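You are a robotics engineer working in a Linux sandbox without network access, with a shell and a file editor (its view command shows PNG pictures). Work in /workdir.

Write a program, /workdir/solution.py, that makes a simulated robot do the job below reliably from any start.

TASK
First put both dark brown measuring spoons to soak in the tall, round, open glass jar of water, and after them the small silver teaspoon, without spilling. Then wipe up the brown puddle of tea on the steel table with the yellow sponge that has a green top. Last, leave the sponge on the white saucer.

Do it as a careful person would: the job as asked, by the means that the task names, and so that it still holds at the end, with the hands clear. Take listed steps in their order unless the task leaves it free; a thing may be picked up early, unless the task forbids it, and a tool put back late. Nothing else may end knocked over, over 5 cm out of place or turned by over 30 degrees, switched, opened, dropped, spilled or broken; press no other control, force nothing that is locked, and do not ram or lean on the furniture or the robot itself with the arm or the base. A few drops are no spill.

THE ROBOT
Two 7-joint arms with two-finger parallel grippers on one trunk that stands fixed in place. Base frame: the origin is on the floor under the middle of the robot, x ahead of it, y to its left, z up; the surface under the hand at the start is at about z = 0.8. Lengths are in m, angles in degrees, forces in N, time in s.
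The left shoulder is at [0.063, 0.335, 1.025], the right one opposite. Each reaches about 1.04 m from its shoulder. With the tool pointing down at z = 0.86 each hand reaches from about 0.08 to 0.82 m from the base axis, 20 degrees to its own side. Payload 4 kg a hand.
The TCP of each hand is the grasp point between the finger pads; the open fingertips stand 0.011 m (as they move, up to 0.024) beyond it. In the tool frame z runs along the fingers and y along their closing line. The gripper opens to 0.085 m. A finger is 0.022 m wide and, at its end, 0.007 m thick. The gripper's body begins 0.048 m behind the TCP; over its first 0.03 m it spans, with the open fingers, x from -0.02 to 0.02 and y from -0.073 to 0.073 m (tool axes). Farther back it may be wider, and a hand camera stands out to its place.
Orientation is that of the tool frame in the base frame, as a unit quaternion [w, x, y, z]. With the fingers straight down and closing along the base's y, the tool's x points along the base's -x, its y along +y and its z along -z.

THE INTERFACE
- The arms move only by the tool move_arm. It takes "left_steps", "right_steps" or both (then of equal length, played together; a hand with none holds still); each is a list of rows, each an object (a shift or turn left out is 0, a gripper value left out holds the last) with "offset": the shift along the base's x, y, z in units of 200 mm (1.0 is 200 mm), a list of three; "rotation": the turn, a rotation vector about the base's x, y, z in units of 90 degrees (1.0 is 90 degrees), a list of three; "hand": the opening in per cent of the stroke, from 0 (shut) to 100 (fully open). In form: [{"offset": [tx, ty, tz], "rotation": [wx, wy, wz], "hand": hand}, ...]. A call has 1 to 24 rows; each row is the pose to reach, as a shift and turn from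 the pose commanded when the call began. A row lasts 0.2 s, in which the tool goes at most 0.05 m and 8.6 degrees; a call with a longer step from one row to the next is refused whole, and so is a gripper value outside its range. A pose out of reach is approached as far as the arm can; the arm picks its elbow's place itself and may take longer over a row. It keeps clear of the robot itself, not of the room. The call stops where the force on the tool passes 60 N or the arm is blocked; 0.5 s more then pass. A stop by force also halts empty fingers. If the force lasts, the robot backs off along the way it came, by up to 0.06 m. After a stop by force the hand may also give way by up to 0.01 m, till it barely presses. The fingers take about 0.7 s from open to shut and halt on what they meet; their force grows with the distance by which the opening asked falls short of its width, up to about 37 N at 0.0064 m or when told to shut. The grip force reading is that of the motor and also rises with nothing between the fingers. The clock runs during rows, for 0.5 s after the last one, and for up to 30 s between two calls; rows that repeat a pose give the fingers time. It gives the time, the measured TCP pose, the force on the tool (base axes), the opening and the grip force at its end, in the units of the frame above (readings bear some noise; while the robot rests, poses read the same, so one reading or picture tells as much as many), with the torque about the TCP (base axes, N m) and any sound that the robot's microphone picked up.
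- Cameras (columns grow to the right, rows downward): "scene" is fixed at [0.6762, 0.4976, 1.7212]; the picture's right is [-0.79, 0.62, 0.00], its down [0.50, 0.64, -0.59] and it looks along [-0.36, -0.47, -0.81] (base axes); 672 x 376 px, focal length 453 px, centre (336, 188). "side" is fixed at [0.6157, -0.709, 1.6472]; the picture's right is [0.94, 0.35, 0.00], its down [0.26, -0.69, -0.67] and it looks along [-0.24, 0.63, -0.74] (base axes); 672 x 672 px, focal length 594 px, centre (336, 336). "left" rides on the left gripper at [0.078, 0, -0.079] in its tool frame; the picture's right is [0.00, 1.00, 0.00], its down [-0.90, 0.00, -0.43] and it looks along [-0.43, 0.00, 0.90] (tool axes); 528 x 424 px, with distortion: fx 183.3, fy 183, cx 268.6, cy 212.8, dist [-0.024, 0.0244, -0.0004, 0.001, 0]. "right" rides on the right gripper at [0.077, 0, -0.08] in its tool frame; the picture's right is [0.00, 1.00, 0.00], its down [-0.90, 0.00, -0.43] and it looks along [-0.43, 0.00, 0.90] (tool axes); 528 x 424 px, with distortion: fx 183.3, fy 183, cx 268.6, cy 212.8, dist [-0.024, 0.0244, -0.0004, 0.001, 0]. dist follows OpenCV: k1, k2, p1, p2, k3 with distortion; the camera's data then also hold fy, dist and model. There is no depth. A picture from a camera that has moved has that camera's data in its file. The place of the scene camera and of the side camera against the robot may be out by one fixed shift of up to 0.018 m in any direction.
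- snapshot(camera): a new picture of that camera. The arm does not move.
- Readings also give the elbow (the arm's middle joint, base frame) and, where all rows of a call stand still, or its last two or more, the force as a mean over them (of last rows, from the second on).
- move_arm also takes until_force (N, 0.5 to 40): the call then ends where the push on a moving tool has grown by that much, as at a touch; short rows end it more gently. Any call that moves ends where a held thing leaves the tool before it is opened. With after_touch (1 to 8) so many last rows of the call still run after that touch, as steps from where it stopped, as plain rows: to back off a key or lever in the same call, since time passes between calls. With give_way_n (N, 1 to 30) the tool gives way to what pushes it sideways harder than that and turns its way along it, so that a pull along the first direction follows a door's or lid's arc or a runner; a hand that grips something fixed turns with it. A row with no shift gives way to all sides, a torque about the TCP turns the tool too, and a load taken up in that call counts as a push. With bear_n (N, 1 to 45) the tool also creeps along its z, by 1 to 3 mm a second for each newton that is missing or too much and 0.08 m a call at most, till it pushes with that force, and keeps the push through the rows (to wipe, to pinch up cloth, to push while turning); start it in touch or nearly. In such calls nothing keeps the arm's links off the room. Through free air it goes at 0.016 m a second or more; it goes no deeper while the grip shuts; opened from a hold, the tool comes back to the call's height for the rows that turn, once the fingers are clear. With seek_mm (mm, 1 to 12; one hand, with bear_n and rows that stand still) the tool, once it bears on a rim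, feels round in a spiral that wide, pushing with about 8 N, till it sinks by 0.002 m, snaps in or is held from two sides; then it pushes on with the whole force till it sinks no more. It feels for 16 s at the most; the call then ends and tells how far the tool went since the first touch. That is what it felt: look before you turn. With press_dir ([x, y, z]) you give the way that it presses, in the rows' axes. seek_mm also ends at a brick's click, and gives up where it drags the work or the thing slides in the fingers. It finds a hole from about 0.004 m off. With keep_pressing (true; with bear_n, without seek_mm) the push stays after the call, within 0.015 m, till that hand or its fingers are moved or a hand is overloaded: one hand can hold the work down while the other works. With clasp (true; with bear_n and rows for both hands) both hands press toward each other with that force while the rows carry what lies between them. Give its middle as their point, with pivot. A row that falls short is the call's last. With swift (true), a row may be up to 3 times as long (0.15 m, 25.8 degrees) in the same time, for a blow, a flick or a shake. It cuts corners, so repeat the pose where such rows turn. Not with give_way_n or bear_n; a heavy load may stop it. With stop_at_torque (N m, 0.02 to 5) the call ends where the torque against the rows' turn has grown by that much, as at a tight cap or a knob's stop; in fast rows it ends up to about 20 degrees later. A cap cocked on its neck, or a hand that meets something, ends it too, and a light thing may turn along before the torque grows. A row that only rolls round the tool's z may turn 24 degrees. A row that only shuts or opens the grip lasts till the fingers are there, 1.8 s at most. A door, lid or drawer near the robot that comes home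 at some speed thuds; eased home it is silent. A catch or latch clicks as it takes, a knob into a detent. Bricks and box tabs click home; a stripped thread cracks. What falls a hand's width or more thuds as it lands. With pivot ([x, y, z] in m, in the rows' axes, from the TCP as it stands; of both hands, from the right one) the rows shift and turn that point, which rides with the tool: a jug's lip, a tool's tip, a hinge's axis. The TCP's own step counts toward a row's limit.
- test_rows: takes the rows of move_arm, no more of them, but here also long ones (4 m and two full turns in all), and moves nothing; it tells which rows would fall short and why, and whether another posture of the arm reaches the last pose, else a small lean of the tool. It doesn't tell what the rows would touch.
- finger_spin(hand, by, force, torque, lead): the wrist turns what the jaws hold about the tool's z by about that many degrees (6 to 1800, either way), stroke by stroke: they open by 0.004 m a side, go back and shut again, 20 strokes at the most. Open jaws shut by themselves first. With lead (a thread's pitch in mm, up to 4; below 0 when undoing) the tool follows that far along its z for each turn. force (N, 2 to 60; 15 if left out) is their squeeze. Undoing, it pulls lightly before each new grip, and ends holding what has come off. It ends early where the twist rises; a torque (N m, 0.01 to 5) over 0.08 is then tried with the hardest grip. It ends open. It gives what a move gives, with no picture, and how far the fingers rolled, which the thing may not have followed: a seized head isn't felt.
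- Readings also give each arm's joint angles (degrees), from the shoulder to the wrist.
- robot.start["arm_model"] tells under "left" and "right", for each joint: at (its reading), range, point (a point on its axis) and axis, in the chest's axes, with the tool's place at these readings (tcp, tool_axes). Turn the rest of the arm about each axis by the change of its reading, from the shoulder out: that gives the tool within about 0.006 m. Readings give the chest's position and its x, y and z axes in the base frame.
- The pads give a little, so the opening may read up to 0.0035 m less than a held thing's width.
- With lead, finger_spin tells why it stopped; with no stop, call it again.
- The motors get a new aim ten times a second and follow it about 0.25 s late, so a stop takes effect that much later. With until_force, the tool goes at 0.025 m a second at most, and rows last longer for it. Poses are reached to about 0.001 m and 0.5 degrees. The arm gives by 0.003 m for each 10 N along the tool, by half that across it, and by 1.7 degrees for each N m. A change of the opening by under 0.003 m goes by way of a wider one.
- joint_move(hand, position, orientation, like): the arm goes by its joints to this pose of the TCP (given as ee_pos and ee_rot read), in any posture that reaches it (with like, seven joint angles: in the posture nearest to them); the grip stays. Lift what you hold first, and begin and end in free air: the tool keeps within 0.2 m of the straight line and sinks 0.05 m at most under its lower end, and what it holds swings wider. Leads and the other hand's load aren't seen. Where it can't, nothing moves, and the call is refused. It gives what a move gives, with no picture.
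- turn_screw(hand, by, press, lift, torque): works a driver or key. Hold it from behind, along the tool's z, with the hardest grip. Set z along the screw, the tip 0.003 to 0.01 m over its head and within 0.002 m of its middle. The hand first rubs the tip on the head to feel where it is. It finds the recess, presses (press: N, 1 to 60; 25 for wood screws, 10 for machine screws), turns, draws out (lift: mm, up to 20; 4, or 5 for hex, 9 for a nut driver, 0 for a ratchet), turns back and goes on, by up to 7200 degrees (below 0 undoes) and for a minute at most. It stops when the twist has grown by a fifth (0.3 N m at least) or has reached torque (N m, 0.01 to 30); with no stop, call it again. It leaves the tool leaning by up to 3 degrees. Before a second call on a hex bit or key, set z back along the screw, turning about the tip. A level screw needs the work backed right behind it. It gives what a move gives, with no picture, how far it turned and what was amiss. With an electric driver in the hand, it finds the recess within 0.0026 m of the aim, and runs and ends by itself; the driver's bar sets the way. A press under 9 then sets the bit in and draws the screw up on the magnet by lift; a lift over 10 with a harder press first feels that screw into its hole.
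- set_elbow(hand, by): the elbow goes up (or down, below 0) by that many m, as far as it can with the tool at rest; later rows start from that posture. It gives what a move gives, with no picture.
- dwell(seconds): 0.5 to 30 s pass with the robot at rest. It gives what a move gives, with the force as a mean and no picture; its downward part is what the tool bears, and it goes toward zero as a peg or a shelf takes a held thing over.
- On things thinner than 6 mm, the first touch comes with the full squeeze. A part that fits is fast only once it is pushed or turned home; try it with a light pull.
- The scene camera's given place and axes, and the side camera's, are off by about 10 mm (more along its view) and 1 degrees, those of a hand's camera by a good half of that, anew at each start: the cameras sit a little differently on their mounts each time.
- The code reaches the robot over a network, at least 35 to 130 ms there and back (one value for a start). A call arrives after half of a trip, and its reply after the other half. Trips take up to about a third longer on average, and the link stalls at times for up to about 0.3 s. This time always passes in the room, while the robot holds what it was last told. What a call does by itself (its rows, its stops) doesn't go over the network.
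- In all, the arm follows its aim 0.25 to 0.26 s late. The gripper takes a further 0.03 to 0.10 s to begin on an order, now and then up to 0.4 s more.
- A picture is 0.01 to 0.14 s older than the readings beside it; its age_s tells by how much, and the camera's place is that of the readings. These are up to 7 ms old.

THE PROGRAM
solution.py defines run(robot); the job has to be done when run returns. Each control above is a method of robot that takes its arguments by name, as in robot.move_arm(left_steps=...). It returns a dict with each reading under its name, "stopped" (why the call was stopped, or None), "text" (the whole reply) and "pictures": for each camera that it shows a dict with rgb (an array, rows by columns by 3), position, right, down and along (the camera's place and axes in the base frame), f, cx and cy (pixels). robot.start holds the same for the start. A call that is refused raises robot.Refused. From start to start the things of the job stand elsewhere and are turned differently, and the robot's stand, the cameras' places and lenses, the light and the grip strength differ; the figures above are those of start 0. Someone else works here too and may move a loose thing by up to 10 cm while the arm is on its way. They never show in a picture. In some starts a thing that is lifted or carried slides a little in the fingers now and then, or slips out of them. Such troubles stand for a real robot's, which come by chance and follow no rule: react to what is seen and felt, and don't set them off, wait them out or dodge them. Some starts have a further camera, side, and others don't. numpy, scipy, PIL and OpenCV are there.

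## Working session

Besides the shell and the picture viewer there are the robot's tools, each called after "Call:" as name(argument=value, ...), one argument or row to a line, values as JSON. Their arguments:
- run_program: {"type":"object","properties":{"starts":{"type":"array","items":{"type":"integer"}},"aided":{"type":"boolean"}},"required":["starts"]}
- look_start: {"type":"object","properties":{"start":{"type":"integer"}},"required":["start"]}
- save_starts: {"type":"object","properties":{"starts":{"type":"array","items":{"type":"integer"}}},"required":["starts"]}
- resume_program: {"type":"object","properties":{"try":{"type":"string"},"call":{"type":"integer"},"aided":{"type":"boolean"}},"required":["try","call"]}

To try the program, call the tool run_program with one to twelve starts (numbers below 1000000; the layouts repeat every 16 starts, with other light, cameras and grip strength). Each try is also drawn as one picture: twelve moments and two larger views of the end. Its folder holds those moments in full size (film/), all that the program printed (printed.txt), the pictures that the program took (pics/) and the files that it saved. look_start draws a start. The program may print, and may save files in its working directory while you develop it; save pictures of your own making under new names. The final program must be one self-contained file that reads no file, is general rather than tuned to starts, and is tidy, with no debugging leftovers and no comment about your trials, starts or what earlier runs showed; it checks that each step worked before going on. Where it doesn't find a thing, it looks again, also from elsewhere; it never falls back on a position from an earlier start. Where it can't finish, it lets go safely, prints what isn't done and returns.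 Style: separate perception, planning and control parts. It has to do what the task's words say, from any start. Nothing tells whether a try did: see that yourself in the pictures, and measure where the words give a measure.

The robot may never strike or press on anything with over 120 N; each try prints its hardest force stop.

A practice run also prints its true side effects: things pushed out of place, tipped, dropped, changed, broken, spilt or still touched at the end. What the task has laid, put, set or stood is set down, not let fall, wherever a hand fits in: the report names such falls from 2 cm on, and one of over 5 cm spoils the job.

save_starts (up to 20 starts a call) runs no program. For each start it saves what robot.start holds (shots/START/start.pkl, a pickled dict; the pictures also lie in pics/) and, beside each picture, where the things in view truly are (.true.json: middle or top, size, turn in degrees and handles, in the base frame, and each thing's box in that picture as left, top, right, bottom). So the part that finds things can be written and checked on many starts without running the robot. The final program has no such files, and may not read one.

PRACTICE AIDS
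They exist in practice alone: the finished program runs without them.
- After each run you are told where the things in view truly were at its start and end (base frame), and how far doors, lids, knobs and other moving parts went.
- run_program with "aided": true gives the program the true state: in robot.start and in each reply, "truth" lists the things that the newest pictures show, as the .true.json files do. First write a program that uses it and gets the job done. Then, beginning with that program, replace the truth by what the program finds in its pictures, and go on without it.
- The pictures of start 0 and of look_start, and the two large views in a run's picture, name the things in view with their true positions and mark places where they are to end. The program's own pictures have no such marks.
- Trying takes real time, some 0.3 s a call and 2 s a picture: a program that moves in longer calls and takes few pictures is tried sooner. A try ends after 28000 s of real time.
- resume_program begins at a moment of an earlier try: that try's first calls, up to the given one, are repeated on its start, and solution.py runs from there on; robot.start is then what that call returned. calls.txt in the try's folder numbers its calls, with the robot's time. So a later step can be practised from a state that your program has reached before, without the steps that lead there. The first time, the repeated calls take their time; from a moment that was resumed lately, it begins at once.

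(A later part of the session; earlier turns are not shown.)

```bash
cd /workdir; cat src/c_see.py
```

```text
# ======================================================================================
# Perception: pictures and outlines
# ======================================================================================

CELL = 0.0025


@dataclass(frozen=True)
class Cue:
    """What marks a thing's edge: a mix of log colours that is lower inside it or, with no mix, any contrast.

    Edges steeper than faint (per pixel) all count much alike.
    """
    mix: tuple
    faint: float
    blur: float = 0.8

    def edges(self, light):
        """The gradient, and the field that weights() is tested against."""
        channel = cv2.GaussianBlur(light @ np.float32(self.mix or (1 / 3,) * 3), (0, 0), self.blur)
        gradient = np.dstack([cv2.Sobel(channel, cv2.CV_32F, *order, scale=1 / 8) for order in ((1, 0), (0, 1))])
        if self.mix:
            return gradient, gradient / np.sqrt((gradient**2).sum(2, keepdims=True) + self.faint**2)
        levels = np.clip(gradient * 1000 + 128.5, 0, 255).astype(np.uint8)
        shading = np.dstack([cv2.medianBlur(levels[..., axis].copy(), 15) for axis in (0, 1)])
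        gx, gy = np.moveaxis(gradient - (np.float32(shading) - 128) / 1000, 2, 0)
        grain = cv2.GaussianBlur(np.dstack([gx * gx - gy * gy, 2 * gx * gy, gx * gx + gy * gy]), (0, 0), 0.6)
        return gradient, grain / (grain[..., 2:] + self.faint**2)

    def weights(self, normals):
        """Where the normal is zero, any contrast counts against the thing."""
        x, y = normals[..., 0], normals[..., 1]
        return normals if self.mix else np.stack([x * x - y * y, 2 * x * y, x * x + y * y - 1], -1)


DARK = Cue((1 / 3, 1 / 3, 1 / 3), 0.06)
WATER_BLUE = Cue((1, -0.5, -0.5), 0.008, blur=1.2)
GREEN = Cue((1, -1, 0), 0.04)
CONTRAST = Cue((), 0.012)
SILVER = Cue((), 0.02)


def sample(image, pixels):
    flat = pixels.reshape(-1, 2).T[::-1]
    channels = np.moveaxis(np.atleast_3d(image), 2, 0)
    values = [ndimage.map_coordinates(channel, flat, order=1, mode="nearest") for channel in channels]
    return np.stack(values, -1).reshape(*pixels.shape[:-1], len(values))


class View:
    """A picture of a hand camera; mount is the camera's place and rotation vector in the tool frame."""

    def __init__(self, picture, tool_pose, mount):
        self.picture = picture
        self.light = np.log(picture["rgb"].astype(np.float32) + 12)
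        self.edges = functools.cache(lambda cue, light=self.light: cue.edges(light))
        self.focal = np.array([picture["f"], picture.get("fy", picture["f"])])
        self.centre = np.array([picture["cx"], picture["cy"]])
        self.distortion = picture.get("dist", np.zeros(5))
        self.last_free_row = picture["cy"] + 0.1 * picture["f"]
        self.place(tool_pose, mount)

    def place(self, tool_pose, mount):
        self.tool_pose, self.mount = tool_pose, mount
        axes = tool_axes(tool_pose)
        self.position = tool_pose[:3] + axes @ mount[:3]
        self.axes = axes @ Rotation.from_rotvec(mount[3:]).as_matrix()
        return self

    def with_mount(self, mount):
        return copy.copy(self).place(self.tool_pose, mount)

    def in_tool_frame(self):
        """The same view for things fixed to the tool, which may lie between the fingers."""
        return self.down_to(1.1).place(np.array([0, 0, 0, 0, 180, 0]), self.mount)

    def down_to(self, slope):
        """The same view, used only as far as this below the picture's centre (in focal lengths)."""
        view = copy.copy(self)
        view.last_free_row = self.centre[1] + slope * self.focal[1]
        return view

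    def project(self, points):
        """Pixels of the points; those behind the camera land far outside the picture."""
        x, y, depth = np.moveaxis((points - self.position) @ self.axes, -1, 0)
        x, y = (np.where(depth > 0.01, np.clip(v / np.maximum(depth, 0.01), -3, 3), 3) for v in (x, y))
        k1, k2, p1, p2, k3 = self.distortion
        r2 = np.minimum(x * x + y * y, 4)
        gain = 1 + r2 * (k1 + r2 * (k2 + r2 * k3))
        bent = [x * gain + 2 * p1 * x * y + p2 * (r2 + 2 * x * x), y * gain + p1 * (r2 + 2 * y * y) + 2 * p2 * x * y]
        return np.stack(bent, -1) * self.focal + self.centre

    def shows(self, pixels):
        """True for pixels inside the picture and above the fingers."""
        return (pixels > 2).all(-1) & (pixels[..., 0] < self.light.shape[1] - 3) & (pixels[..., 1] < self.last_free_row)

    def from_above(self, grid, z):
        """The picture laid flat on a level plane, and the part of that which it shows."""
        pixels = self.project(np.dstack([grid, np.full(grid.shape[:2], z)])).astype(np.float32)
        return cv2.remap(self.light, pixels, None, cv2.INTER_LINEAR, borderMode=cv2.BORDER_REPLICATE), self.shows(pixels)


def ground_grid(low, high):
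    """The (x, y) of each cell of a map; x grows with the column and y with the row."""
    return np.dstack(np.meshgrid(np.arange(low[0], high[0], CELL), np.arange(low[1], high[1], CELL)))


def grid_round(middle, reach):
    return ground_grid(middle[:2] - reach, middle[:2] + reach)


@dataclass
class Outline:
    """Points on a thing's edges, with the edges' directions (anticlockwise as seen).

    part numbers the pieces that are judged apart.
    """
    points: np.ndarray
    tangents: np.ndarray
    part: np.ndarray
    cue: Cue

    @classmethod
    def of(cls, curves, cue, parts=None):
        """From a list of polylines."""
        steps = np.vstack([np.diff(curve, axis=0) for curve in curves])
        return cls(np.vstack([(curve[1:] + curve[:-1]) / 2 for curve in curves]),
                   steps / np.linalg.norm(steps, axis=1, keepdims=True),
                   np.repeat(parts or range(len(curves)), [len(curve) - 1 for curve in curves]), cue)

    def moved(self, axes, origin):
        """Several axes and origins give a stack of outlines, which are scored all at once."""
        axes = np.swapaxes(axes, -1, -2)
        return replace(self, points=self.points @ axes + origin[..., None, :], tangents=self.tangents @ axes)

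    def only(self, chosen):
        return Outline(self.points[chosen], self.tangents[chosen], self.part[chosen], self.cue)

    def with_margin(self, width):
        """The same, with points round it that have to be free of edges."""
        points = self.points + width * self.tangents[:, [1, 0, 2]] * [1, -1, 0]
        clear = np.flatnonzero([distance(point, self.points).min() > 0.9 * width for point in points])[::2]
        return Outline(np.vstack([self.points, points[clear]]), np.vstack([self.tangents, 0 * points[clear]]),
                       np.append(self.part, self.part[clear]), self.cue)

    def at(self, place):
        """Lying at (x, y, angle)."""
        place = np.asarray(place, float)
        return self.moved(turn(2, place[..., 2]), place * [1, 1, 0])

    def projected(self, view):
        """Its pixels, and its outward normals there."""
        pixels = view.project(self.points)
        along = view.project(self.points + 0.001 * self.tangents) - pixels
        return pixels, along[..., ::-1] * [-1, 1] / (np.linalg.norm(along, axis=-1, keepdims=True) + 1e-9)

    def support(self, view):
        """How well each point lies on an edge of the picture (1 at best), and whether it is in view."""
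        pixels, normals = self.projected(view)
        shown = view.shows(pixels)
        return (sample(view.edges(self.cue)[1], pixels) * self.cue.weights(normals)).sum(-1) * shown, shown

    def score(self, views):
        return sum(self.support(view)[0].mean(-1) for view in views)

    def visible_score(self, view, least_share):
        """The mean support of what is in view, for an outline of which a part is hidden."""
        support, shown = self.support(view)
        return support.sum() / max(shown.sum(), least_share * len(shown))

    def part_scores(self, views):
        """The mean support of each part; low for a part of which little is in view."""
        support, shown = np.sum([self.support(view) for view in views], axis=0)
        return np.bincount(self.part, support) / np.maximum(np.bincount(self.part, shown), 0.7 * np.bincount(self.part))

    def nearest_edges(self, view, reach):
        """The strongest edge within reach (pixels) of each point: its pixel, and its normal or zero if there is none."""
        pixels, normals = self.projected(view)
        steps = np.arange(-reach, reach + 0.1, 0.2)
        rise = (sample(view.edges(self.cue)[0], pixels[:, None] + steps[:, None] * normals[:, None]) * normals[:, None]).sum(-1)
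        rise = rise if self.cue.mix else np.abs(rise)
        peak = np.maximum(rise - 0.7 * rise.max(1, keepdims=True), 0) + 1e-9
        found = view.shows(pixels) & (rise.max(1) > np.maximum(rise[:, [0, -1]].max(1), self.cue.faint / 2))
        return pixels + (peak @ steps / peak.sum(1))[:, None] * normals, normals * found[:, None]


def ellipse(middle, half_length, half_width, count, first=0, last=360):
    flat = heading(np.linspace(first, last, count + 1)) * [half_length, half_width]
    return np.column_stack([flat, np.zeros(count + 1)]) + middle


def search(views, outline, grid, angles, count, allowed=True):
    """The likeliest places (x, y, angle) of an outline on a map."""
    parts = [outline.part == part for part in np.unique(outline.part)]
    reach = int(np.linalg.norm(outline.points[:, :2], axis=1).max() / CELL) + 2
    shape = [fft.next_fast_len(size + reach, real=True) for size in grid.shape[:2]]
    spectra = []
    for part in parts:
        flat = [view.from_above(grid, outline.points[part, 2].mean()) for view in views]
        total = sum(outline.cue.edges(light)[1] * (shown & allowed)[..., None] for light, shown in flat)
        total = total / np.sqrt(np.maximum(sum(shown for _, shown in flat), 1))[..., None]
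        spectra.append(fft.rfft2(np.moveaxis(np.float32(total), 2, 0), shape))
    best, best_angle = np.full(grid.shape[:2], -np.inf), np.zeros(grid.shape[:2])
    for angle in angles:
        turned = outline.at((0, 0, angle))
        weights = outline.cue.weights(turned.tangents[:, 1::-1] * [1, -1])
        columns, rows = -np.round(turned.points[:, :2] / CELL).astype(int).T
        kernels = np.zeros((len(parts), weights.shape[1], *shape), np.float32)
        for kernel, part in zip(kernels, parts):
            np.add.at(kernel, (slice(None), rows[part], columns[part]), weights[part].T / part.sum())
        matches = fft.irfft2((fft.rfft2(kernels) * spectra).sum(1), shape)[:, :grid.shape[0], :grid.shape[1]]
        score = matches.mean(0) + matches.min(0)
        best_angle[score > best] = angle
        best = np.maximum(best, score)
    peaks = np.argwhere(best == ndimage.maximum_filter(best, 9))
    peaks = peaks[np.argsort(-best[tuple(peaks.T)])[:count]]
    return [np.array([*grid[row, column], best_angle[row, column]]) for row, column in peaks]


def climb(score, start, steps):
    """The nearest maximum of a score; steps gives the size of each value's first changes."""
    start, steps = np.asarray(start, float), np.asarray(steps, float)
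    simplex = np.vstack([np.zeros(len(steps)), np.eye(len(steps))])
    result = optimize.minimize(lambda change: -score(start + change * steps), simplex[0], method="Nelder-Mead",
                               options={"initial_simplex": simplex, "xatol": 0.03, "fatol": 1e-3})
    return start + result.x * steps


def fit_to_edges(model, start, spread, reaches):
    """The values that lay a model on the pictures' edges; model(values) lists (view, outline, weight)."""
    def misfit(change, values, edges):
        values = values + change * spread
        offsets = [weight * ((view.project(outline.points) - pixels) * normals).sum(1)
                   for (view, outline, weight), (pixels, normals) in zip(model(values), edges)]
        return np.concatenate([*offsets, (values - start) / spread])

    values = start
    for reach in reaches:
        edges = [outline.nearest_edges(view, reach) for view, outline, _ in model(values)]
        fit = optimize.least_squares(misfit, np.zeros(len(start)), loss="soft_l1", args=(values, edges), max_nfev=8)
        values = values + fit.x * spread
    return values


def refine(views, outline, place, reach=0.004):
    """The best place (x, y, angle) near a rough one."""
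    steps = np.arange(-reach, reach + 1e-6, 0.002)
    places = place + np.array(list(itertools.product(steps, steps, (-5, -2.5, 0, 2.5, 5))))
    start = places[outline.at(places).score(views).argmax()]
    return climb(lambda place: outline.at(place).score(views), start, [0.001, 0.001, 1])


def locate(views, outline, grid, least, angles=(0,), count=1, allowed=True, likely=()):
    """(quality, place) of up to count places where each part of the outline scores well enough, best first."""
    rough = [*likely, *search(views, outline, grid, angles, count + 2, allowed)]
    places = [refine(views, outline, place) for place in rough]
    found = []
    for quality, place in sorted(((outline.at(place).part_scores(views).min(), place) for place in places),
                                 key=lambda entry: -entry[0]):
        if quality >= least and all(distance(place, other) > 0.015 for _, other in found):
            found.append((quality, place))
    return found[:count]


# ======================================================================================
# Perception: the cameras' mounts
# ======================================================================================

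def pad_outline():
    """The edges of the wide open finger pads that a hand's own camera sees, in the tool frame."""
    near, far, tip, root = 0.0125, -0.0105, 0.0107, -0.0281
    face, bevel, back = 0.04285, 0.0434, 0.0487
    lines = np.array([[(near, bevel, root + 0.002), (near, bevel, tip - 0.003)],
                      [(near - 0.003, bevel, tip), (far + 0.003, face, tip)],
                      [(far, face, tip - 0.003), (far, face, root + 0.003)],
                      [(near, back, tip - 0.013), (near, back, root + 0.002)],
                      [(near, back - 0.001, root), (near, bevel + 0.001, root)]])
    lines = np.vstack([lines, lines[:, ::-1] * [1, -1, 1]])
    return Outline.of([np.linspace(a, b, 5 + int(np.linalg.norm(b - a) / 0.002)) for a, b in lines], DARK)


def stated_mount(picture, tool_pose):
    axes = tool_axes(tool_pose)
    turned = np.array([picture[name] for name in ("right", "down", "along")]) @ axes
    return np.concatenate([(picture["position"] - tool_pose[:3]) @ axes, Rotation.from_matrix(turned.T).as_rotvec()])


class Calibration:
    """Finds how a hand camera really sits, from views taken with the fingers wide open."""

    def __init__(self, views):
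        """The fingers, which stay put while all else blurs in the pictures' mean, give the camera's shift."""
        mean = {**views[0].picture, "rgb": np.mean([view.picture["rgb"] for view in views], 0)}
        self.views, self.pads = views, pad_outline()
        self.fingers = View(mean, views[0].tool_pose, views[0].mount).in_tool_frame()
        roughly = replace(self.pads, cue=replace(DARK, blur=2.5))
        shifts = itertools.product(*(np.arange(-reach, reach, 0.003) for reach in (0.021, 0.018, 0.027)))
        self.mount = max((self.fingers.mount + [*shift, 0, 0, 0] for shift in shifts),
                         key=lambda mount: roughly.score([self.fingers.with_mount(mount)]))
        self.refine([], tilt_spread=0.0005)

    def refine(self, things, tilt_spread=0.009):
        """Things on the table, as (outline, place), give its tilt: all views must show them at one place."""
        def model(values):
            mount, places = values[:6], values[6:].reshape(-1, 3)
            views = [view.with_mount(mount) for view in self.views]
            outlines = [outline.at(place) for (outline, _), place in zip(things, places)]
            return [(self.fingers.with_mount(mount), self.pads, 3.0), *itertools.product(views, outlines, [1.0])]

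        start = np.concatenate([self.mount, *(place for _, place in things)])
        spread = np.array([0.01] * 3 + [tilt_spread] * 3 + [0.02, 0.02, 10] * len(things))
        self.mount = fit_to_edges(model, start, spread, (5, 3.5, 2.5, 2))[:6]


# ======================================================================================
# Perception: the things
# ======================================================================================

def spoon_outline(kind):
    """The spoon's middle is over the origin and its bowl lies along x."""
    along = np.arange(0, kind.handle[-1][0], 0.003)
    right = np.column_stack([along, -kind.width(along) / 2, TABLE_Z + kind.height(along)])
    left = (right * [1, -1, 1])[::-1]
    bowl = [ellipse([kind.bowl_at, 0, TABLE_Z + kind.bowl_height], kind.bowl_length / 2, kind.bowl_width / 2, 18, *arc)
            for arc in ((-160, 0), (0, 160))]
    outline = Outline.of([right, left, np.linspace(left[-1], right[0], 7), *bowl], DARK if kind.dark else SILVER,
                         [0, 0, 0, 1, 2])
    return outline.at((-kind.length / 2, 0, 0))


def side_outline(kind):
    """The same spoon as it looks from its side."""
    along = np.arange(0, kind.handle[-1][0], 0.003)
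    faces = [np.column_stack([along, 0 * along, TABLE_Z + kind.height(along) + off]) for off in (-0.0007, 0.0007)]
    middle = np.array([kind.bowl_at, 0, TABLE_Z + kind.bowl_height])
    back = middle + ellipse(0, kind.bowl_length / 2, kind.bowl_depth, 20, 195, 345)[:, [0, 2, 1]]
    rim = middle + np.outer(np.linspace(0.5, -0.5, 21), [kind.bowl_length, 0, 0])
    return Outline.of([*faces, back, rim], SILVER).at((-kind.length / 2, 0, 0))


def circle_outline(radius, z, cue):
    return Outline.of([ellipse([0, 0, z], radius, radius, 40, first, first + 180) for first in (0, 180)], cue)


def sponge_outline(bottom_z):
    corners = np.array([[x * SPONGE_LENGTH / 2, y * SPONGE_WIDTH / 2, bottom_z + SPONGE_HEIGHT]
                        for x, y in ((-1, -1), (1, -1), (1, 1), (-1, 1), (-1, -1))])
    return Outline.of([np.linspace(a, b, 21)[2:-2] for a, b in itertools.pairwise(corners)], GREEN, [0, 1, 0, 1])


SPOON_OUTLINES = {kind: spoon_outline(kind) for kind in (MEASURING_SPOON, FACE_DOWN_SPOON, TEASPOON)}
LYING_OUTLINES = {**SPOON_OUTLINES, TEASPOON: SPOON_OUTLINES[TEASPOON].with_margin(0.012)}
WATER_OUTLINE = circle_outline(0.0473, WATER_Z, WATER_BLUE)
SAUCER_OUTLINE = circle_outline(SAUCER_RADIUS, TABLE_Z + SAUCER_HEIGHT, CONTRAST)
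SPONGE_OUTLINES = {bottom_z: sponge_outline(bottom_z) for bottom_z in (TABLE_Z, SAUCER_BED_Z)}
TABLE_GRID = ground_grid((0.15, -0.68), (0.95, 0.68))
ALL_ANGLES = np.arange(0, 360, 5)


def find_landmarks(views):
    """The plainest things on the table, as (outline, place); they show up even through roughly known cameras."""
    wanted = ((SPOON_OUTLINES[MEASURING_SPOON], ALL_ANGLES, 2), (SAUCER_OUTLINE, (0,), 1))
    return [(outline, place) for outline, angles, count in wanted
            for _, place in locate(views, outline, TABLE_GRID, 0.4, angles, count)]


def find_jar(views, grid, last_place):
    """The glass hardly shows, but the water's surface does; less of it will do where the jar was last seen."""
    rated = [(quality + 0.18 * (last_place is not None and distance(place, last_place) < 0.01), place[:2])
             for quality, place in locate(views, WATER_OUTLINE, grid, 0.2, count=2)]
    return best_of(entry for entry in rated if entry[0] > 0.43)


def find_saucer(views, grid):
    return next((place[:2] for _, place in locate(views, SAUCER_OUTLINE, grid, 0.6)), None)


def find_sponge(views, grid, saucer):
    """The sponge, on the table or on the saucer."""
    found = [(quality, Sponge(place[:2], place[2], bottom_z)) for bottom_z, outline in SPONGE_OUTLINES.items()
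             for quality, place in locate(views, outline, grid, 0.4, np.arange(0, 180, 9))]
    return best_of((quality, sponge) for quality, sponge in found
                   if sponge.raised == (saucer is not None and distance(sponge.middle, saucer) < SAUCER_RADIUS + 0.015))


def sponge_in_fingers(view):
    """True if the sponge's green top runs evenly through the fingers."""
    view = view.in_tool_frame()
    along = 0.002 * np.arange(-35, 36)
    light = sample(view.light, view.project(np.outer(along, [1, 0, 0]) + [0, 0, 0.002]))
    stretches, _ = ndimage.label(light[:, 1] - light[:, 0] > 0.15)
    green = along[(stretches == stretches[35]) & (stretches > 0)]
    return len(green) > 30 and abs(green.mean()) < 0.016


def sureness(views, spoon):
    """1 or more for a true spoon, which unlike a gleam or an edge off the table shows at one place in two views."""
    outline = LYING_OUTLINES[spoon.kind].at(spoon.place)
    best, second, *_ = sorted((outline.part_scores([view]).min() for view in views), reverse=True) + [0]
    return (best + 2 * second) / (1.35 if spoon.kind.dark else 0.6)


def possible_spoons(views, kind, grid, count, scene):
    """(sureness, spoon) for what may be spoons of a kind on the table, the surest first; count are looked for."""
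    allowed = np.ones(grid.shape[:2], bool)
    for thing, a, b, radius, _ in scene.blocks():
        if thing.kind.dark and not kind.dark if isinstance(thing, Spoon) else thing is not scene.saucer:
            allowed &= segment_distance(grid, a, b) > radius + 0.004
    found = []
    for way in WAYS_TO_LIE[kind]:
        if sum(sure > 1.7 for sure, _ in found) < count:
            likely = [spoon.place for spoon in scene.spoons + scene.guesses if spoon.kind is way]
            places = locate(views, LYING_OUTLINES[way], grid, 0.05, ALL_ANGLES, count + 2, allowed, likely)
            spoons = [Spoon(way, place[:2], place[2]) for _, place in places]
            found += [(sureness(views, spoon), spoon) for spoon in spoons]
    apart = []
    for sure, spoon in sorted(found, key=lambda entry: -entry[0]):
        if sure > 0.4 and all(distance(spoon.middle, other.middle) > 0.015 for _, other in apart):
            apart.append((sure, spoon))
    return apart


def find_spoons(views, kind, grid, count, scene):
    return [spoon for sure, spoon in possible_spoons(views, kind, grid, count, scene)[:count] if sure >= 1]


def still_there(view, outline, place, reach):
    """True if a thing, of which a part may be hidden, lies within reach of where it was seen."""
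    place_now = refine([view], outline, place, reach)
    return outline.at(place_now).visible_score(view, 0.3) > 0.45 and distance(place_now, place) < 1.5 * reach


def fit_hold(view, hold):
    """(quality, hold) for the slide and the pivot that fit the view best.

    A spoon pivots the more readily the longer its lever is, and hardly at all with its handle flat between the pads.
    """
    kind = hold.kind
    lever = kind.bowl_at - kind.grip_at
    loose, twist = 0.5 if hold.on_its_side else 500 * lever**2, np.degrees(0.002 / lever)
    whole = side_outline(kind) if hold.on_its_side else SPOON_OUTLINES[kind]
    beyond_fingers = whole.only(whole.points[:, 0] + kind.length / 2 > kind.grip_at + 0.014)

    def outline(slip):
        slipped = hold.slipped(*slip)
        return beyond_fingers.moved(slipped.axes, slipped.origin)

    def match(slip):
        return outline(slip).visible_score(view, 0.4) - abs(slip[0]) / loose / 40 - abs(slip[1]) * 4

    trials = itertools.product(np.arange(-40, 31, 2.0), np.arange(-0.018, 0.013, 0.002), [0], [-twist, 0, twist], [0])
    slip = fit_to_edges(lambda slip: [(view, outline(slip), 2.0)], np.array(max(trials, key=match)),
                        np.array([loose, 0.005, 0.0005, twist, 0.0005]), (4, 3, 2))
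    return outline(slip).visible_score(view, 0.4), hold.slipped(*slip)


def find_hold(view, hold, opening):
    """The spoon as it now sits in the fingers; None if it isn't seen. A narrow opening tells that it has rolled over."""
    guesses = [hold.rolled(-1), hold.rolled(1)] if opening < THICKEST_HANDLE and not hold.on_its_side else [hold]
    fits = [fit_hold(view.in_tool_frame(), guess) for guess in guesses]
    return best_of(fit for fit in fits if fit[0] > 0.37)


def darkness(view):
    """For each pixel, from 0 to 1, how much darker it is than its surroundings."""
    grey = view.picture["rgb"].mean(2).astype(np.uint8)
    return np.clip((np.log(cv2.medianBlur(grey, 61) + 12.0) - view.light.mean(2)) / 0.2, 0, 1).astype(np.float32)


def possible_stands():
    """All ways (bowl, end) in which a measuring spoon may stand in the jar, from the jar's axis."""
    def disc(radius, step):
        points = np.array(list(itertools.product(np.arange(-radius, radius + 1e-6, step), repeat=2)))
        return points[np.linalg.norm(points, axis=1) <= radius]

    floor = JAR_FLOOR_Z + MEASURING_SPOON.bowl_length / 2 - 0.003
    bowls = np.array([[*spot, z] for spot in disc(0.036, 0.004) for z in (floor, floor + 0.022, floor + 0.044)])
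    ends = disc(0.072, 0.004)
    bowls, ends = np.repeat(bowls, len(ends), 0), np.tile(ends, (len(bowls), 1))
    rise = np.sqrt(MEASURING_SPOON.bowl_at**2 - distance(bowls, ends) ** 2)
    return np.stack([bowls, np.column_stack([ends, bowls[:, 2] + rise])], 1)


def standing_spheres(standing):
    """Centres and radii of balls that together make up the measuring spoons in the jar."""
    kind = MEASURING_SPOON
    along = np.append(np.arange(0.006, kind.handle[-1][0], 0.006), kind.bowl_at)
    radii = np.append(kind.width(along[:-1]) / 2, kind.bowl_width / 2)
    centres = [end + np.outer(along / kind.bowl_at, bowl - end) for bowl, end in standing]
    return np.reshape(centres, (-1, 3)), np.tile(radii, len(standing))


def silhouette(view, stand):
    """The pixels that a standing measuring spoon covers, at half the picture's size."""
    centres, radii = standing_spheres([stand])
    sizes = radii * view.focal[0] / ((centres - view.position) @ view.axes[:, 2])
    mask = np.zeros(view.light.shape[:2], np.uint8)
    for x, y, size in np.round(16 * np.column_stack([view.project(centres), sizes])).astype(int).tolist():
        cv2.circle(mask, (x, y), size, 1, -1, shift=4)
    return mask[::2, ::2] > 0


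def find_standing(views, jar):
    """The one or two measuring spoons in the jar whose silhouettes best explain what is dark in the views."""
    darks, stands, axis = [darkness(view) for view in views], possible_stands(), np.append(jar, 0)
    for share, (view, dark) in itertools.product(np.linspace(0, 0.9, 10), zip(views, darks)):
        points = axis + stands[:, 0] + share * (stands[:, 1] - stands[:, 0])
        stands = stands[sample(cv2.dilate(dark, np.ones((3, 3))), view.project(points))[:, 0] > 0.6]
    if not len(stands):
        return []
    stands = np.random.default_rng(0).permutation(stands)[:1500]
    pixels = [np.flatnonzero([silhouette(view, axis + stand) for view in views]) for stand in stands]
    used = np.unique(np.concatenate(pixels))
    covered = np.float32([np.isin(used, own) for own in pixels])
    worth = np.array(darks)[:, ::2, ::2].ravel()[used] - 0.4
    shared = (covered * worth) @ covered.T
    alone = shared.diagonal()
    together = (alone[:, None] + alone - shared) * (np.linalg.norm(stands[:, None, 0] - stands[:, 0], axis=2) > 0.022)
    if together.max() > 1.08 * alone.max() > 0:
        return [stands[index] for index in np.unravel_index(together.argmax(), together.shape)]
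    return [stands[alone.argmax()]] if alone.max() > 50 else []


def tea_patches(views, grid, least_tint):
    """The patches of the table that are tinted like tea, each as its cells' (x, y), the largest first.

    A tint has to show in most of the views that cover it, which leaves out what the steel mirrors.
    """
    tints = []
    for view in views:
        light, shown = view.from_above(grid, TABLE_Z)
        tint = -np.diff(cv2.GaussianBlur(light, (0, 0), 0.8), axis=2)
        tints.append(np.where(shown[..., None], tint - (np.median(tint[shown], 0) if shown.any() else 0), np.inf))
    covering = np.isfinite(tints).sum(0)
    middle = np.take_along_axis(np.sort(tints, 0), np.maximum(covering - 1, 0)[None] // 2, 0)[0]
    red, yellow = np.moveaxis(np.where(covering > 1, middle, 0), 2, 0)
    labels, count = ndimage.label((yellow > least_tint) & (red > 0) & (red < yellow))
    return sorted((grid[labels == label] for label in range(1, count + 1)), key=len, reverse=True)


def find_puddle(views, sponge):
    patches = [patch for patch in tea_patches(views, TABLE_GRID, 0.11)
               if len(patch) * CELL**2 > 0.001 and (sponge is None or distance(patch.mean(0), sponge.middle) > 0.065)]
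    return next(iter(patches), None)


def find_tea_left(views, puddle):
    """The cells in and round the puddle's place that still show tea."""
    patches = tea_patches(views, grid_round(puddle.mean(0), 0.15), 0.07)
    return np.vstack([np.zeros((0, 2))] + [patch for patch in patches if len(patch) >= 3
                                           and distance(patch.mean(0), puddle).min() < 0.04])
```

```bash
cd /workdir; cat src/d_plan.py
```

```text
# ======================================================================================
# Planning
# ======================================================================================

CLUTTER_HEIGHT, BACK_CLUTTER_HEIGHT = 0.105, 0.28
HIGH_CRUISE, LOW_CRUISE = TABLE_Z + 0.23, TABLE_Z + 0.08
SAFELY_OVER_TABLE_X = 0.44
FINGER_WIDTH = 0.022
TOP_GRASP_RATING = 3
SPONGE_SQUEEZE = 0.047


def fingertip_z(opening):
    """How far the fingertips stand beyond the TCP."""
    return float(np.interp(opening, [0, 0.02, 0.03, 0.05, 0.07, 0.085], [0.024, 0.0237, 0.0232, 0.021, 0.0165, 0.011]))


def cross_section(x_low, x_high, y_half, z, spacing=0.012):
    """Points round a rectangular cross-section of the hand."""
    xs = np.linspace(x_low, x_high, 2 + int((x_high - x_low) / spacing))
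    ys = np.linspace(-y_half, y_half, 2 + int(2 * y_half / spacing))
    return [(x, y, z) for x in xs for y in ys if x in (x_low, x_high) or abs(y) == y_half]


def hand_points(opening):
    """Points on the skin of the hand and the wrist, in the tool frame."""
    tip, half = fingertip_z(opening), opening / 2
    points = []
    for back in np.linspace(0, 0.0375, 7):
        points += cross_section(-0.011, 0.011, half + 0.0075, tip - back, 0.03)
    for back, depth, width in ((0.042, 0.0135, half + 0.02), (0.046, 0.0135, half + 0.028), (0.051, 0.0135, half + 0.031),
                               (0.056, 0.019, half + 0.035), (0.066, 0.019, 0.044 + 0.4 * opening),
                               (0.077, 0.019, 0.054 + 0.3 * opening), (0.088, 0.02, 0.063 + 0.2 * opening)):
        points += cross_section(-depth, depth, width, tip - back)
    points += cross_section(-0.02, 0.02, 0.07, -0.075) + cross_section(-0.038, 0.038, 0.04, -0.075, 0.02)
    for z in (-0.087, -0.105, -0.125):
        points += cross_section(-0.057, 0.102, 0.025, z, 0.02) + cross_section(-0.03, 0.03, 0.045, z, 0.02)
    for z in (-0.14, -0.175):
        points += cross_section(-0.04, 0.083, 0.05, z, 0.025)
    for z in np.arange(-0.2, -0.37, -0.04):
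        points += [(*(0.047 * heading(angle)), z) for angle in range(0, 360, 45)]
    return np.array(points)


def block_distance(sideways, above):
    """Distance from an upright block, given those from its side and from its top."""
    return np.hypot(np.maximum(sideways, 0), np.maximum(above, 0)) + np.minimum(np.maximum(sideways, above), 0)


class Space:
    """The room that one hand may move in. load has points on what it holds; handled things are no obstacles."""

    def __init__(self, scene, side, other_arm, load, handled):
        self.scene, self.side, self.other_arm, self.load, self.handled = scene, side, other_arm, load, handled
        self.blocks = [block[1:] for block in scene.blocks() if all(block[0] is not thing for thing in handled)]
        self.blocks += [(np.zeros(2), np.zeros(2), 0.04, 2.0)]
        self.blocks += [(shoulder(s)[:2], shoulder(s)[:2], 0.06, 1.1) for s in MIRROR]
        ground = np.array(scene.open_ground + [np.array([x, y]) for x in (-0.3, 0.2) for y in (-0.45, 0.45)])
        self.ground_edges, self.back_x = ConvexHull(ground).equations, ground[:, 0].max()

    def handling(self, thing):
        return Space(self.scene, self.side, self.other_arm, self.load, (*self.handled, thing))

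    def gaps_to_things(self, points):
        gaps = [block_distance(segment_distance(points[..., :2], a, b) - radius, points[..., 2] - top).min()
                for a, b, radius, top in self.blocks]
        return gaps + [segment_distance(points, a, b).min() - 0.1 for a, b in itertools.pairwise(self.other_arm)]

    def gap_to_things(self, points):
        return min(self.gaps_to_things(points))

    def gap_to_clutter(self, points):
        inside = -(points[..., :2] @ self.ground_edges[:, :2].T + self.ground_edges[:, 2]).max(-1)
        height = points[..., 2] - TABLE_Z
        return min(block_distance(inside, height - CLUTTER_HEIGHT).min(),
                   block_distance(self.back_x + 0.05 - points[..., 0], height - BACK_CLUTTER_HEIGHT).min())

    def gaps(self, poses, body):
        """The least gap to each thing, to the clutter and to the table."""
        points = placed(poses, body)
        return np.array([*self.gaps_to_things(points), self.gap_to_clutter(points), points[..., 2].min() - TABLE_Z])

    def overhang(self, poses):
        """How far a held thing gets toward the table's front edge, where it would be lost if it slipped."""
        return 0 if self.load is None else max(SAFELY_OVER_TABLE_X - placed(poses, self.load.mean(0)[None])[..., 0].min(), 0)

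    def route(self, start, goal, body, cruise):
        """Waypoints from start to goal that keep clear and within the joints' ranges, or None."""
        if joint_margin(self.side, goal) < -2:
            return None
        most_overhang = self.overhang([start, goal]) + 0.02
        least_margin = min(0.0, joint_margin(self.side, start) - 2, joint_margin(self.side, goal) - 2)
        least_gaps = np.minimum(0.025, np.minimum(self.gaps(start, body), self.gaps(goal, body)) - 0.003)

        def free(*waypoints):
            path = sample_path(waypoints)
            return (joint_margin(self.side, path) >= least_margin and self.overhang(path) <= most_overhang
                    and all((self.gaps(poses, body) >= least_gaps).all() for poses in (path[::4], path)))

        plain = (waypoints for waypoints in plain_routes(start, goal, cruise) if free(start, *waypoints))
        return next(plain, None) or winding_route(start, goal, free)


def plain_routes(start, goal, cruise):
    """Straight there, or up, across and down: first at the cruising height, then at others."""
    if distance(start, goal) < 0.15 or min(start[2], goal[2]) >= cruise:
        yield [goal]
    heights = [TABLE_Z + height for height in (0.08, 0.14, 0.23, 0.28, 0.33)]
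    for height in sorted(heights, key=lambda height: abs(height - cruise) + (height < cruise)):
        up, over = at_height(start, max(height, start[2])), at_height(goal, max(height, goal[2]))
        for first in (shifted(up, *(0.3 * (goal - start)[:2])), up):
            yield [first, over, goal]
            for shift, yaw, tilt in ((0.4, 1, 0), (0.4, 0.5, 0), (0.4, 0.5, 1), (0.4, 0, 1), (1, 1, 0)):
                yield [first, first + (over - first) * [shift, shift, tilt, yaw, tilt, tilt], over, goal]


def winding_route(start, goal, free):
    """Grows a tree of free moves from each end till the two meet; None if they don't."""
    def apart(a, b):
        return path_lengths([a, b], 0.1, 40)[-1]

    def nearest(tree, pose):
        return min(tree, key=lambda branch: apart(branch[-1], pose))

    random, trees = np.random.default_rng(0), ([[start]], [[goal]])
    for grown, spread in zip(itertools.cycle((0, 1)), np.linspace(0.12, 0.4, 900)):
        aim = start + (goal - start) * random.random(6) + random.normal(size=6) * [spread, spread, spread / 2, 30, 12, 0]
        branch = nearest(trees[grown], aim)
        branch = [*branch, branch[-1] + (aim - branch[-1]) / max(apart(branch[-1], aim), 1)]
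        if free(*branch[-2:]):
            trees[grown].append(branch)
            other = nearest(trees[1 - grown], branch[-1])
            if free(branch[-1], other[-1]):
                return straightened(other + branch[::-1] if grown else branch + other[::-1], free)
    return None


def straightened(poses, free):
    """The waypoints after the first pose, without those that can be cut off."""
    last = next(i for i in range(len(poses) - 1, 0, -1) if i == 1 or free(poses[0], poses[i]))
    return [poses[last]] + (straightened(poses[last:], free) if last < len(poses) - 1 else [])


def all_yaws(side):
    return -MIRROR[side] * np.arange(-30, 391, 15)


def yaw_turns(side, yaw):
    """The unwrapped values of a yaw that this arm's wrist may take."""
    first = yaw % 360 - 360 * (side == "right")
    return [value for value in (first - 360, first, first + 360) if -90 < -MIRROR[side] * value < 450]


def way_to_look(space, start, body, cruise, targets, spots, liked_yaw=None, lowest=-0.55):
    """The way to a pose with the camera at one of the spots (best first) and the targets in clear view.

    lowest tells how far toward the fingers the view is free, as a slope against the tool's z.
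    """
    yaws, pitches = np.meshgrid(all_yaws(space.side), [0, -12, 12, -25, 25, -38, 38, 50])
    poses = np.zeros((yaws.size, 6))
    poses[:, 3], poses[:, 4] = yaws.ravel(), pitches.ravel()
    axes = tool_axes(poses)
    turning = np.abs(poses[:, 3] - (start[3] if liked_yaw is None else liked_yaw)) / 90 + np.abs(poses[:, 4]) / 30
    options = []
    for rank, spot in enumerate(spots):
        x, y, z = np.moveaxis((np.asarray(targets) - spot) @ axes, -1, 0)
        in_view = ((x < 0.36 * z) & (x > lowest * z) & (np.abs(y) < 0.9 * z)).all(1)
        poses[:, :3] = spot - axes @ CAMERA_IN_TOOL
        margins = joint_margins(space.side, poses)
        costs = rank / 2 + turning + np.maximum(15 - margins, 0) / 8
        options += [(costs[i], poses[i].copy()) for i in np.flatnonzero(in_view & (margins > 2))]
    options.sort(key=lambda option: option[0])
    free = (pose for _, pose in options if space.gaps(pose, body).min() > 0.025)
    return next(filter(None, (space.route(start, pose, body, cruise) for pose in itertools.islice(free, 5))), None)


def spots_over(middle, heights, direction):
    return [np.array([*(middle[:2] + shift * heading(direction)), TABLE_Z + height])
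            for shifts in ((0, 0.03, -0.03, 0.07, -0.07), (-0.11, -0.15)) for height in heights for shift in shifts]


def spots_beside_jar(jar, dip_yaw):
    """Places from which the right camera sees the water past the left hand."""
    sides = bearing(shoulder("right")[:2] - jar) + np.array([40, 15, 65, -10, -35, 85])
    sides = sorted(sides, key=lambda side: -min(abs(wrap(side - dip_yaw - 180)), 70))
    return [np.array([*(jar + reach * heading(side)), z])
            for side in sides for reach, z in ((0.2, 1.2), (0.26, 1.22), (0.33, 1.25))]


@dataclass
class Grasp:
    """The pose at which the fingers shut, and their opening on the way down."""
    pose: np.ndarray
    opening: float

    def above(self, height):
        return shifted(self.pose, dz=height)


def rate_grasp(space, grasp):
    """Up to TOP_GRASP_RATING; None if the hand can't get down there."""
    descent = np.array([grasp.above(height) for height in (0.06, 0.03, 0.0)])
    margin = joint_margin(space.side, descent)
    if margin < -2:
        return None
    points = placed(descent, hand_points(grasp.opening))
    to_things, to_clutter = space.gap_to_things(points), space.gap_to_clutter(points)
    if to_things < 0.003:
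        return None
    return min(margin, 10) / 10 + min(to_things, 0.02) / 0.01 + min(to_clutter, 0) / 0.015


def best_grasp(space, options, usable=lambda grasp: True):
    """The best usable one of (grasp, penalty) pairs, or None."""
    best, best_rating = None, -np.inf
    for grasp, penalty in sorted(options, key=lambda option: option[1]):
        if TOP_GRASP_RATING - penalty <= best_rating:
            break
        rating = rate_grasp(space, grasp)
        if rating is not None and rating - penalty > best_rating and usable(grasp):
            best, best_rating = grasp, rating - penalty
    return best


def both_ways(*sizes):
    return [0] + [sign * size for size in sizes for sign in (-1, 1)]


def tip_lift(pitch, roll, opening):
    """How far the middle between the fingertips lies above their lowest corner."""
    return np.abs(np.sin(np.radians([pitch, roll]))) @ [FINGER_WIDTH / 2, opening / 2 + 0.0075]


def spoon_grasp(space, spoon):
    """Fingers on both edges of the handle, their tips on the table, the bowl under the camera.

    Where the hand doesn't fit upright and in line with the handle, it comes skewed or slanted.
    """
    along, options = spoon.kind.grip_at, []
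    for skew, pitch, roll in itertools.product(both_ways(12, 24, 40), both_ways(10, 20), both_ways(8, 16)):
        opening = spoon.kind.width(along) + 0.017 + FINGER_WIDTH * abs(np.tan(np.radians(skew)))
        tips = spoon.point(along, tip_lift(pitch, roll, opening))
        penalty = abs(skew) / 12 + abs(pitch) / 5 + abs(roll) / 3
        options += [(Grasp(pose_placing([0, 0, fingertip_z(opening)], tips, yaw, pitch, roll), opening), penalty)
                    for yaw in yaw_turns(space.side, spoon.angle + 180 + skew)]

    def room_to_turn(grasp):
        turned = Hold.taken(spoon, grasp.pose).points()
        return abs(wrap(grasp.pose[3] - 180 - spoon.angle)) < 1 or space.gap_to_things(placed(grasp.pose, turned)) > 0

    return best_grasp(space, options, room_to_turn)


@dataclass
class Dip:
    """A spoon is lowered straight down to the release pose, where its bowl is over spot (from the jar's axis)."""
    release: np.ndarray
    spot: np.ndarray
    bowl_z: float

    def with_bowl_at(self, z):
        return shifted(self.release, dz=z - self.bowl_z)

    @property
    def over(self):
        return self.with_bowl_at(HANDLES_TOP_Z + 0.035)


def release_opening(hold):
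    return hold.kind.width(hold.kind.grip_at) + 0.01


def dip_options(hold, hand):
    """Poses at yaw 0 that stand the spoon on the floor of a jar at the origin.

    With each go the height by which the hand has to stop short, and a rating.
    """
    steps = np.arange(-0.036, 0.037, 0.004)
    floor = JAR_FLOOR_Z + hold.kind.bowl_length / 2 - 0.002
    poses = np.array([pose_placing(hold.bowl, [x, y, floor], 0, hold.angle - lean, roll)
                      for x, y, lean, roll in itertools.product(steps, steps, (3, 8, 14, 20), (-8, 0, 8))])
    spoon = placed(poses, hold.points())
    from_wall = JAR_INNER_RADIUS - np.where(spoon[..., 2] < JAR_RIM_Z + 0.005, distance(spoon, (0, 0)), 0).max(1)
    poses, from_wall = poses[from_wall > 0.003], from_wall[from_wall > 0.003]
    points = placed(poses, hand)
    from_rim = np.maximum(np.abs(distance(points, (0, 0)) - (JAR_RADIUS + JAR_INNER_RADIUS) / 2) - 0.0015, 0)
    needed = JAR_RIM_Z + np.sqrt(np.maximum(0.006**2 - from_rim**2, 0)) - points[..., 2]
    lifts = np.where(from_rim < 0.006, needed, 0).max(1).clip(0)
    lean = hold.angle - poses[:, 4]
    ratings = 700 * np.minimum(from_wall, 0.007) - 200 * lifts + lean / 8 - np.abs(poses[:, 5]) / 8
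    fit = lifts + floor < JAR_RIM_Z - 0.015
    return poses[fit], lifts[fit], ratings[fit]


def clearance_from(standing):
    """A function that gives, for sets of points that come straight down, the least gap to the spoons in the jar."""
    low, step, gaps = np.array([-0.1, -0.1, TABLE_Z]), 0.002, np.ones((101, 101, 116), np.float32)
    for centre, radius in zip(*standing_spheres(standing)):
        x, y, z = (np.float32(cells * step + offset) for cells, offset in zip(np.indices(gaps.shape, sparse=True), low - centre))
        gaps = np.minimum(gaps, np.sqrt(x * x + y * y + np.maximum(z, 0) ** 2) - np.float32(radius))

    def least_gap(points):
        cells = np.moveaxis(np.round((points - low) / step).astype(int), -1, 0)
        return gaps.ravel()[np.ravel_multi_index(cells, gaps.shape, mode="clip")].min(-1)

    return least_gap


def plan_dip(space, hold, liked_yaw=None, blocked=()):
    """The dip that keeps best clear of the jar, of the spoons in it and of the spots found blocked; or None.

    The spoon needs a free way right to the jar's floor, and its handle should not cross the others.
    """
    jar, standing, body = space.scene.jar, space.scene.standing, hand_points(release_opening(hold))
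    poses, lifts, ratings = dip_options(hold, body)
    if not len(poses):
        return None
    spoon, handle = placed(poses, hold.points()), placed(poses, np.linspace(hold.end, hold.bowl, 12)[:7]) * [1, 1, 0]
    poses[:, 2] += lifts
    hand, bowls = placed(poses, body[body[:, 2] > -0.09]), placed(poses, hold.bowl[None])[:, 0]
    gap = clearance_from(standing)
    liked_yaw, pull = (280, 1 / 60) if liked_yaw is None else (liked_yaw, 1 / 12)
    rated = []
    for yaw in np.arange(180, 381, 10):
        about = turn(2, yaw)
        turned = np.column_stack([poses[:, :3] @ about.T + [*jar, 0], poses[:, 3] + yaw, poses[:, 4:]])
        raised = turned + np.outer(HANDLES_TOP_Z + 0.035 - bowls[:, 2], np.eye(6)[2])
        margins = np.minimum(joint_margins(space.side, turned), joint_margins(space.side, raised))
        if margins.max() < 1:
            continue
        spots = (bowls @ about.T)[:, :2]
        total = (ratings + np.minimum(margins, 12) / 4 - pull * abs(yaw - liked_yaw)
                 + 1000 * np.minimum(gap(spoon @ about.T), 0.007) + 1500 * np.minimum(gap(hand @ about.T), 0.006)
                 + 250 * np.minimum(gap(handle @ about.T), 0.02)
                 - sum(600 * np.maximum(0.033 - distance(spots, bowl), 0) for bowl, _ in standing)
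                 - sum(600 * np.maximum(0.025 - distance(spots, spot), 0) for spot in blocked))
        best = np.argmax(np.where(margins >= 1, total, -np.inf))
        dip = Dip(turned[best], spots[best], bowls[best, 2])
        points = placed(dip.release, body)
        if joint_margin(space.side, sample_path([dip.over, dip.release])) > 0 and space.gap_to_things(points) > 0.01:
            rated.append((total[best] + 500 * min(space.gap_to_clutter(points) - 0.01, 0), dip))
    return best_of(rated)


def sponge_pose(middle, yaw, pitch, roll=0, bottom_z=TABLE_Z):
    """The fingertips end a little above the sponge's underside."""
    tips = [*middle, bottom_z + 0.007 + 0.7 * tip_lift(pitch, roll, SPONGE_SQUEEZE)]
    return pose_placing([0, 0, fingertip_z(SPONGE_SQUEEZE)], tips, yaw, pitch, roll)


def sponge_grasp(space, sponge, tea):
    """Across the sponge's width, at a slant that also lets it get at the tea and onto the saucer."""
    @functools.cache
    def share_wiped(pitch):
        if space.scene.saucer is not None and saucer_grasp(space.handling(space.scene.saucer), 0, pitch) is None:
            return 0
        strokes = None if tea is None else wiping_strokes(space, tea, 0, pitch)
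        return 1 if tea is None else 0 if strokes is None else share_swept(strokes, tea)

    bottom_z = SAUCER_BED_Z + 0.005 if sponge.raised else TABLE_Z
    options = [(Grasp(sponge_pose(sponge.middle, yaw, pitch, roll, bottom_z), FULL_OPENING),
                abs(skew) / 12 + abs(pitch) / 6 + abs(roll) / 4)
               for flip, skew, pitch, roll in itertools.product((0, 180), both_ways(18), both_ways(12, 24), both_ways(8, 16))
               for yaw in yaw_turns(space.side, sponge.angle + flip + skew)]
    grasps = (best_grasp(space, options, lambda grasp: share_wiped(grasp.pose[4]) > least) for least in (0.96, 0.85, 0))
    return next(filter(None, grasps), None)


def sponge_points():
    """The outline of the held sponge, in the tool frame."""
    return np.array(cross_section(-SPONGE_LENGTH / 2, SPONGE_LENGTH / 2, SPONGE_WIDTH / 2, 0.026, 0.02))


def share_swept(poses, tea):
    """How much of the tea, and of the thin film round it, comes under the sponge."""
    wet = tea[::1 + len(tea) // 100, None] + 0.015 * heading(np.arange(0, 360, 45))
    middles = placed(poses, sponge_points().mean(0)[None])[:, 0, :2]
    apart = np.abs((wet[..., None, :] - middles) @ turn(2, poses[0, 3])[:2, :2])
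    return (apart < [SPONGE_LENGTH / 2, SPONGE_SQUEEZE / 2]).all(-1).any(-1).mean()


def pushed_clear(space, poses, body):
    """The poses, each shifted sideways as far as it takes to get past the things."""
    poses = poses.copy()
    for a, b, radius, top in 3 * space.blocks:
        points = placed(poses, body)
        gaps = block_distance(segment_distance(points[..., :2], a, b) - radius, points[..., 2] - top).min(1)
        poses[:, :2] += np.maximum(0.009 - gaps, 0)[:, None] * heading(bearing(poses[:, :2] - (a + b) / 2))
    return poses


def wiping_strokes(space, tea, start_yaw, pitch):
    """A path that takes the sponge, broadside on, over as much of the tea as it can and back; or None."""
    body = np.vstack([hand_points(SPONGE_WIDTH), sponge_points()])
    rated = []
    for yaw in all_yaws(space.side):
        along, across = tea @ heading(yaw), tea @ heading(yaw + 90)
        low, high = along.min() + 0.027, along.max() - 0.027
        lanes = np.linspace(low, high, 2 + int((high - low) / 0.055)) if high > low else [(low + high) / 2]
        ends = np.array([across.min() - 0.02, across.max() + 0.02])
        straight = sample_path([sponge_pose(lane * heading(yaw) + end * heading(yaw + 90), yaw, pitch)
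                                for i, lane in enumerate(lanes) for end in ends[::(-1) ** i]], 0.015)
        if joint_margins(space.side, straight).max() < 0:
            continue
        stroke = pushed_clear(space, straight, body)
        path = sample_path([shifted(stroke[0], dz=0.05), *stroke])
        margin, points, share = joint_margin(space.side, path), placed(path, body), share_swept(stroke, tea)
        gap = min(space.gap_to_things(points), 0.025 + 0.3 * space.gap_to_clutter(points))
        if margin > 0 and gap > 0.006 and share > 0:
            rating = 150 * share + 200 * min(gap, 0.025) + min(margin, 15) / 5 - abs(yaw - start_yaw) / 120
            rated.append((rating, np.vstack([stroke, stroke[-2::-1]])))
    return best_of(rated)


def saucer_grasp(space, start_yaw, pitch):
    """The pose at which the held sponge lies in the middle of the saucer."""
    return best_grasp(space, [(Grasp(sponge_pose(space.scene.saucer, yaw, pitch, 0, SAUCER_BED_Z), FULL_OPENING),
                               abs(yaw - start_yaw) / 180) for yaw in all_yaws(space.side)])
```

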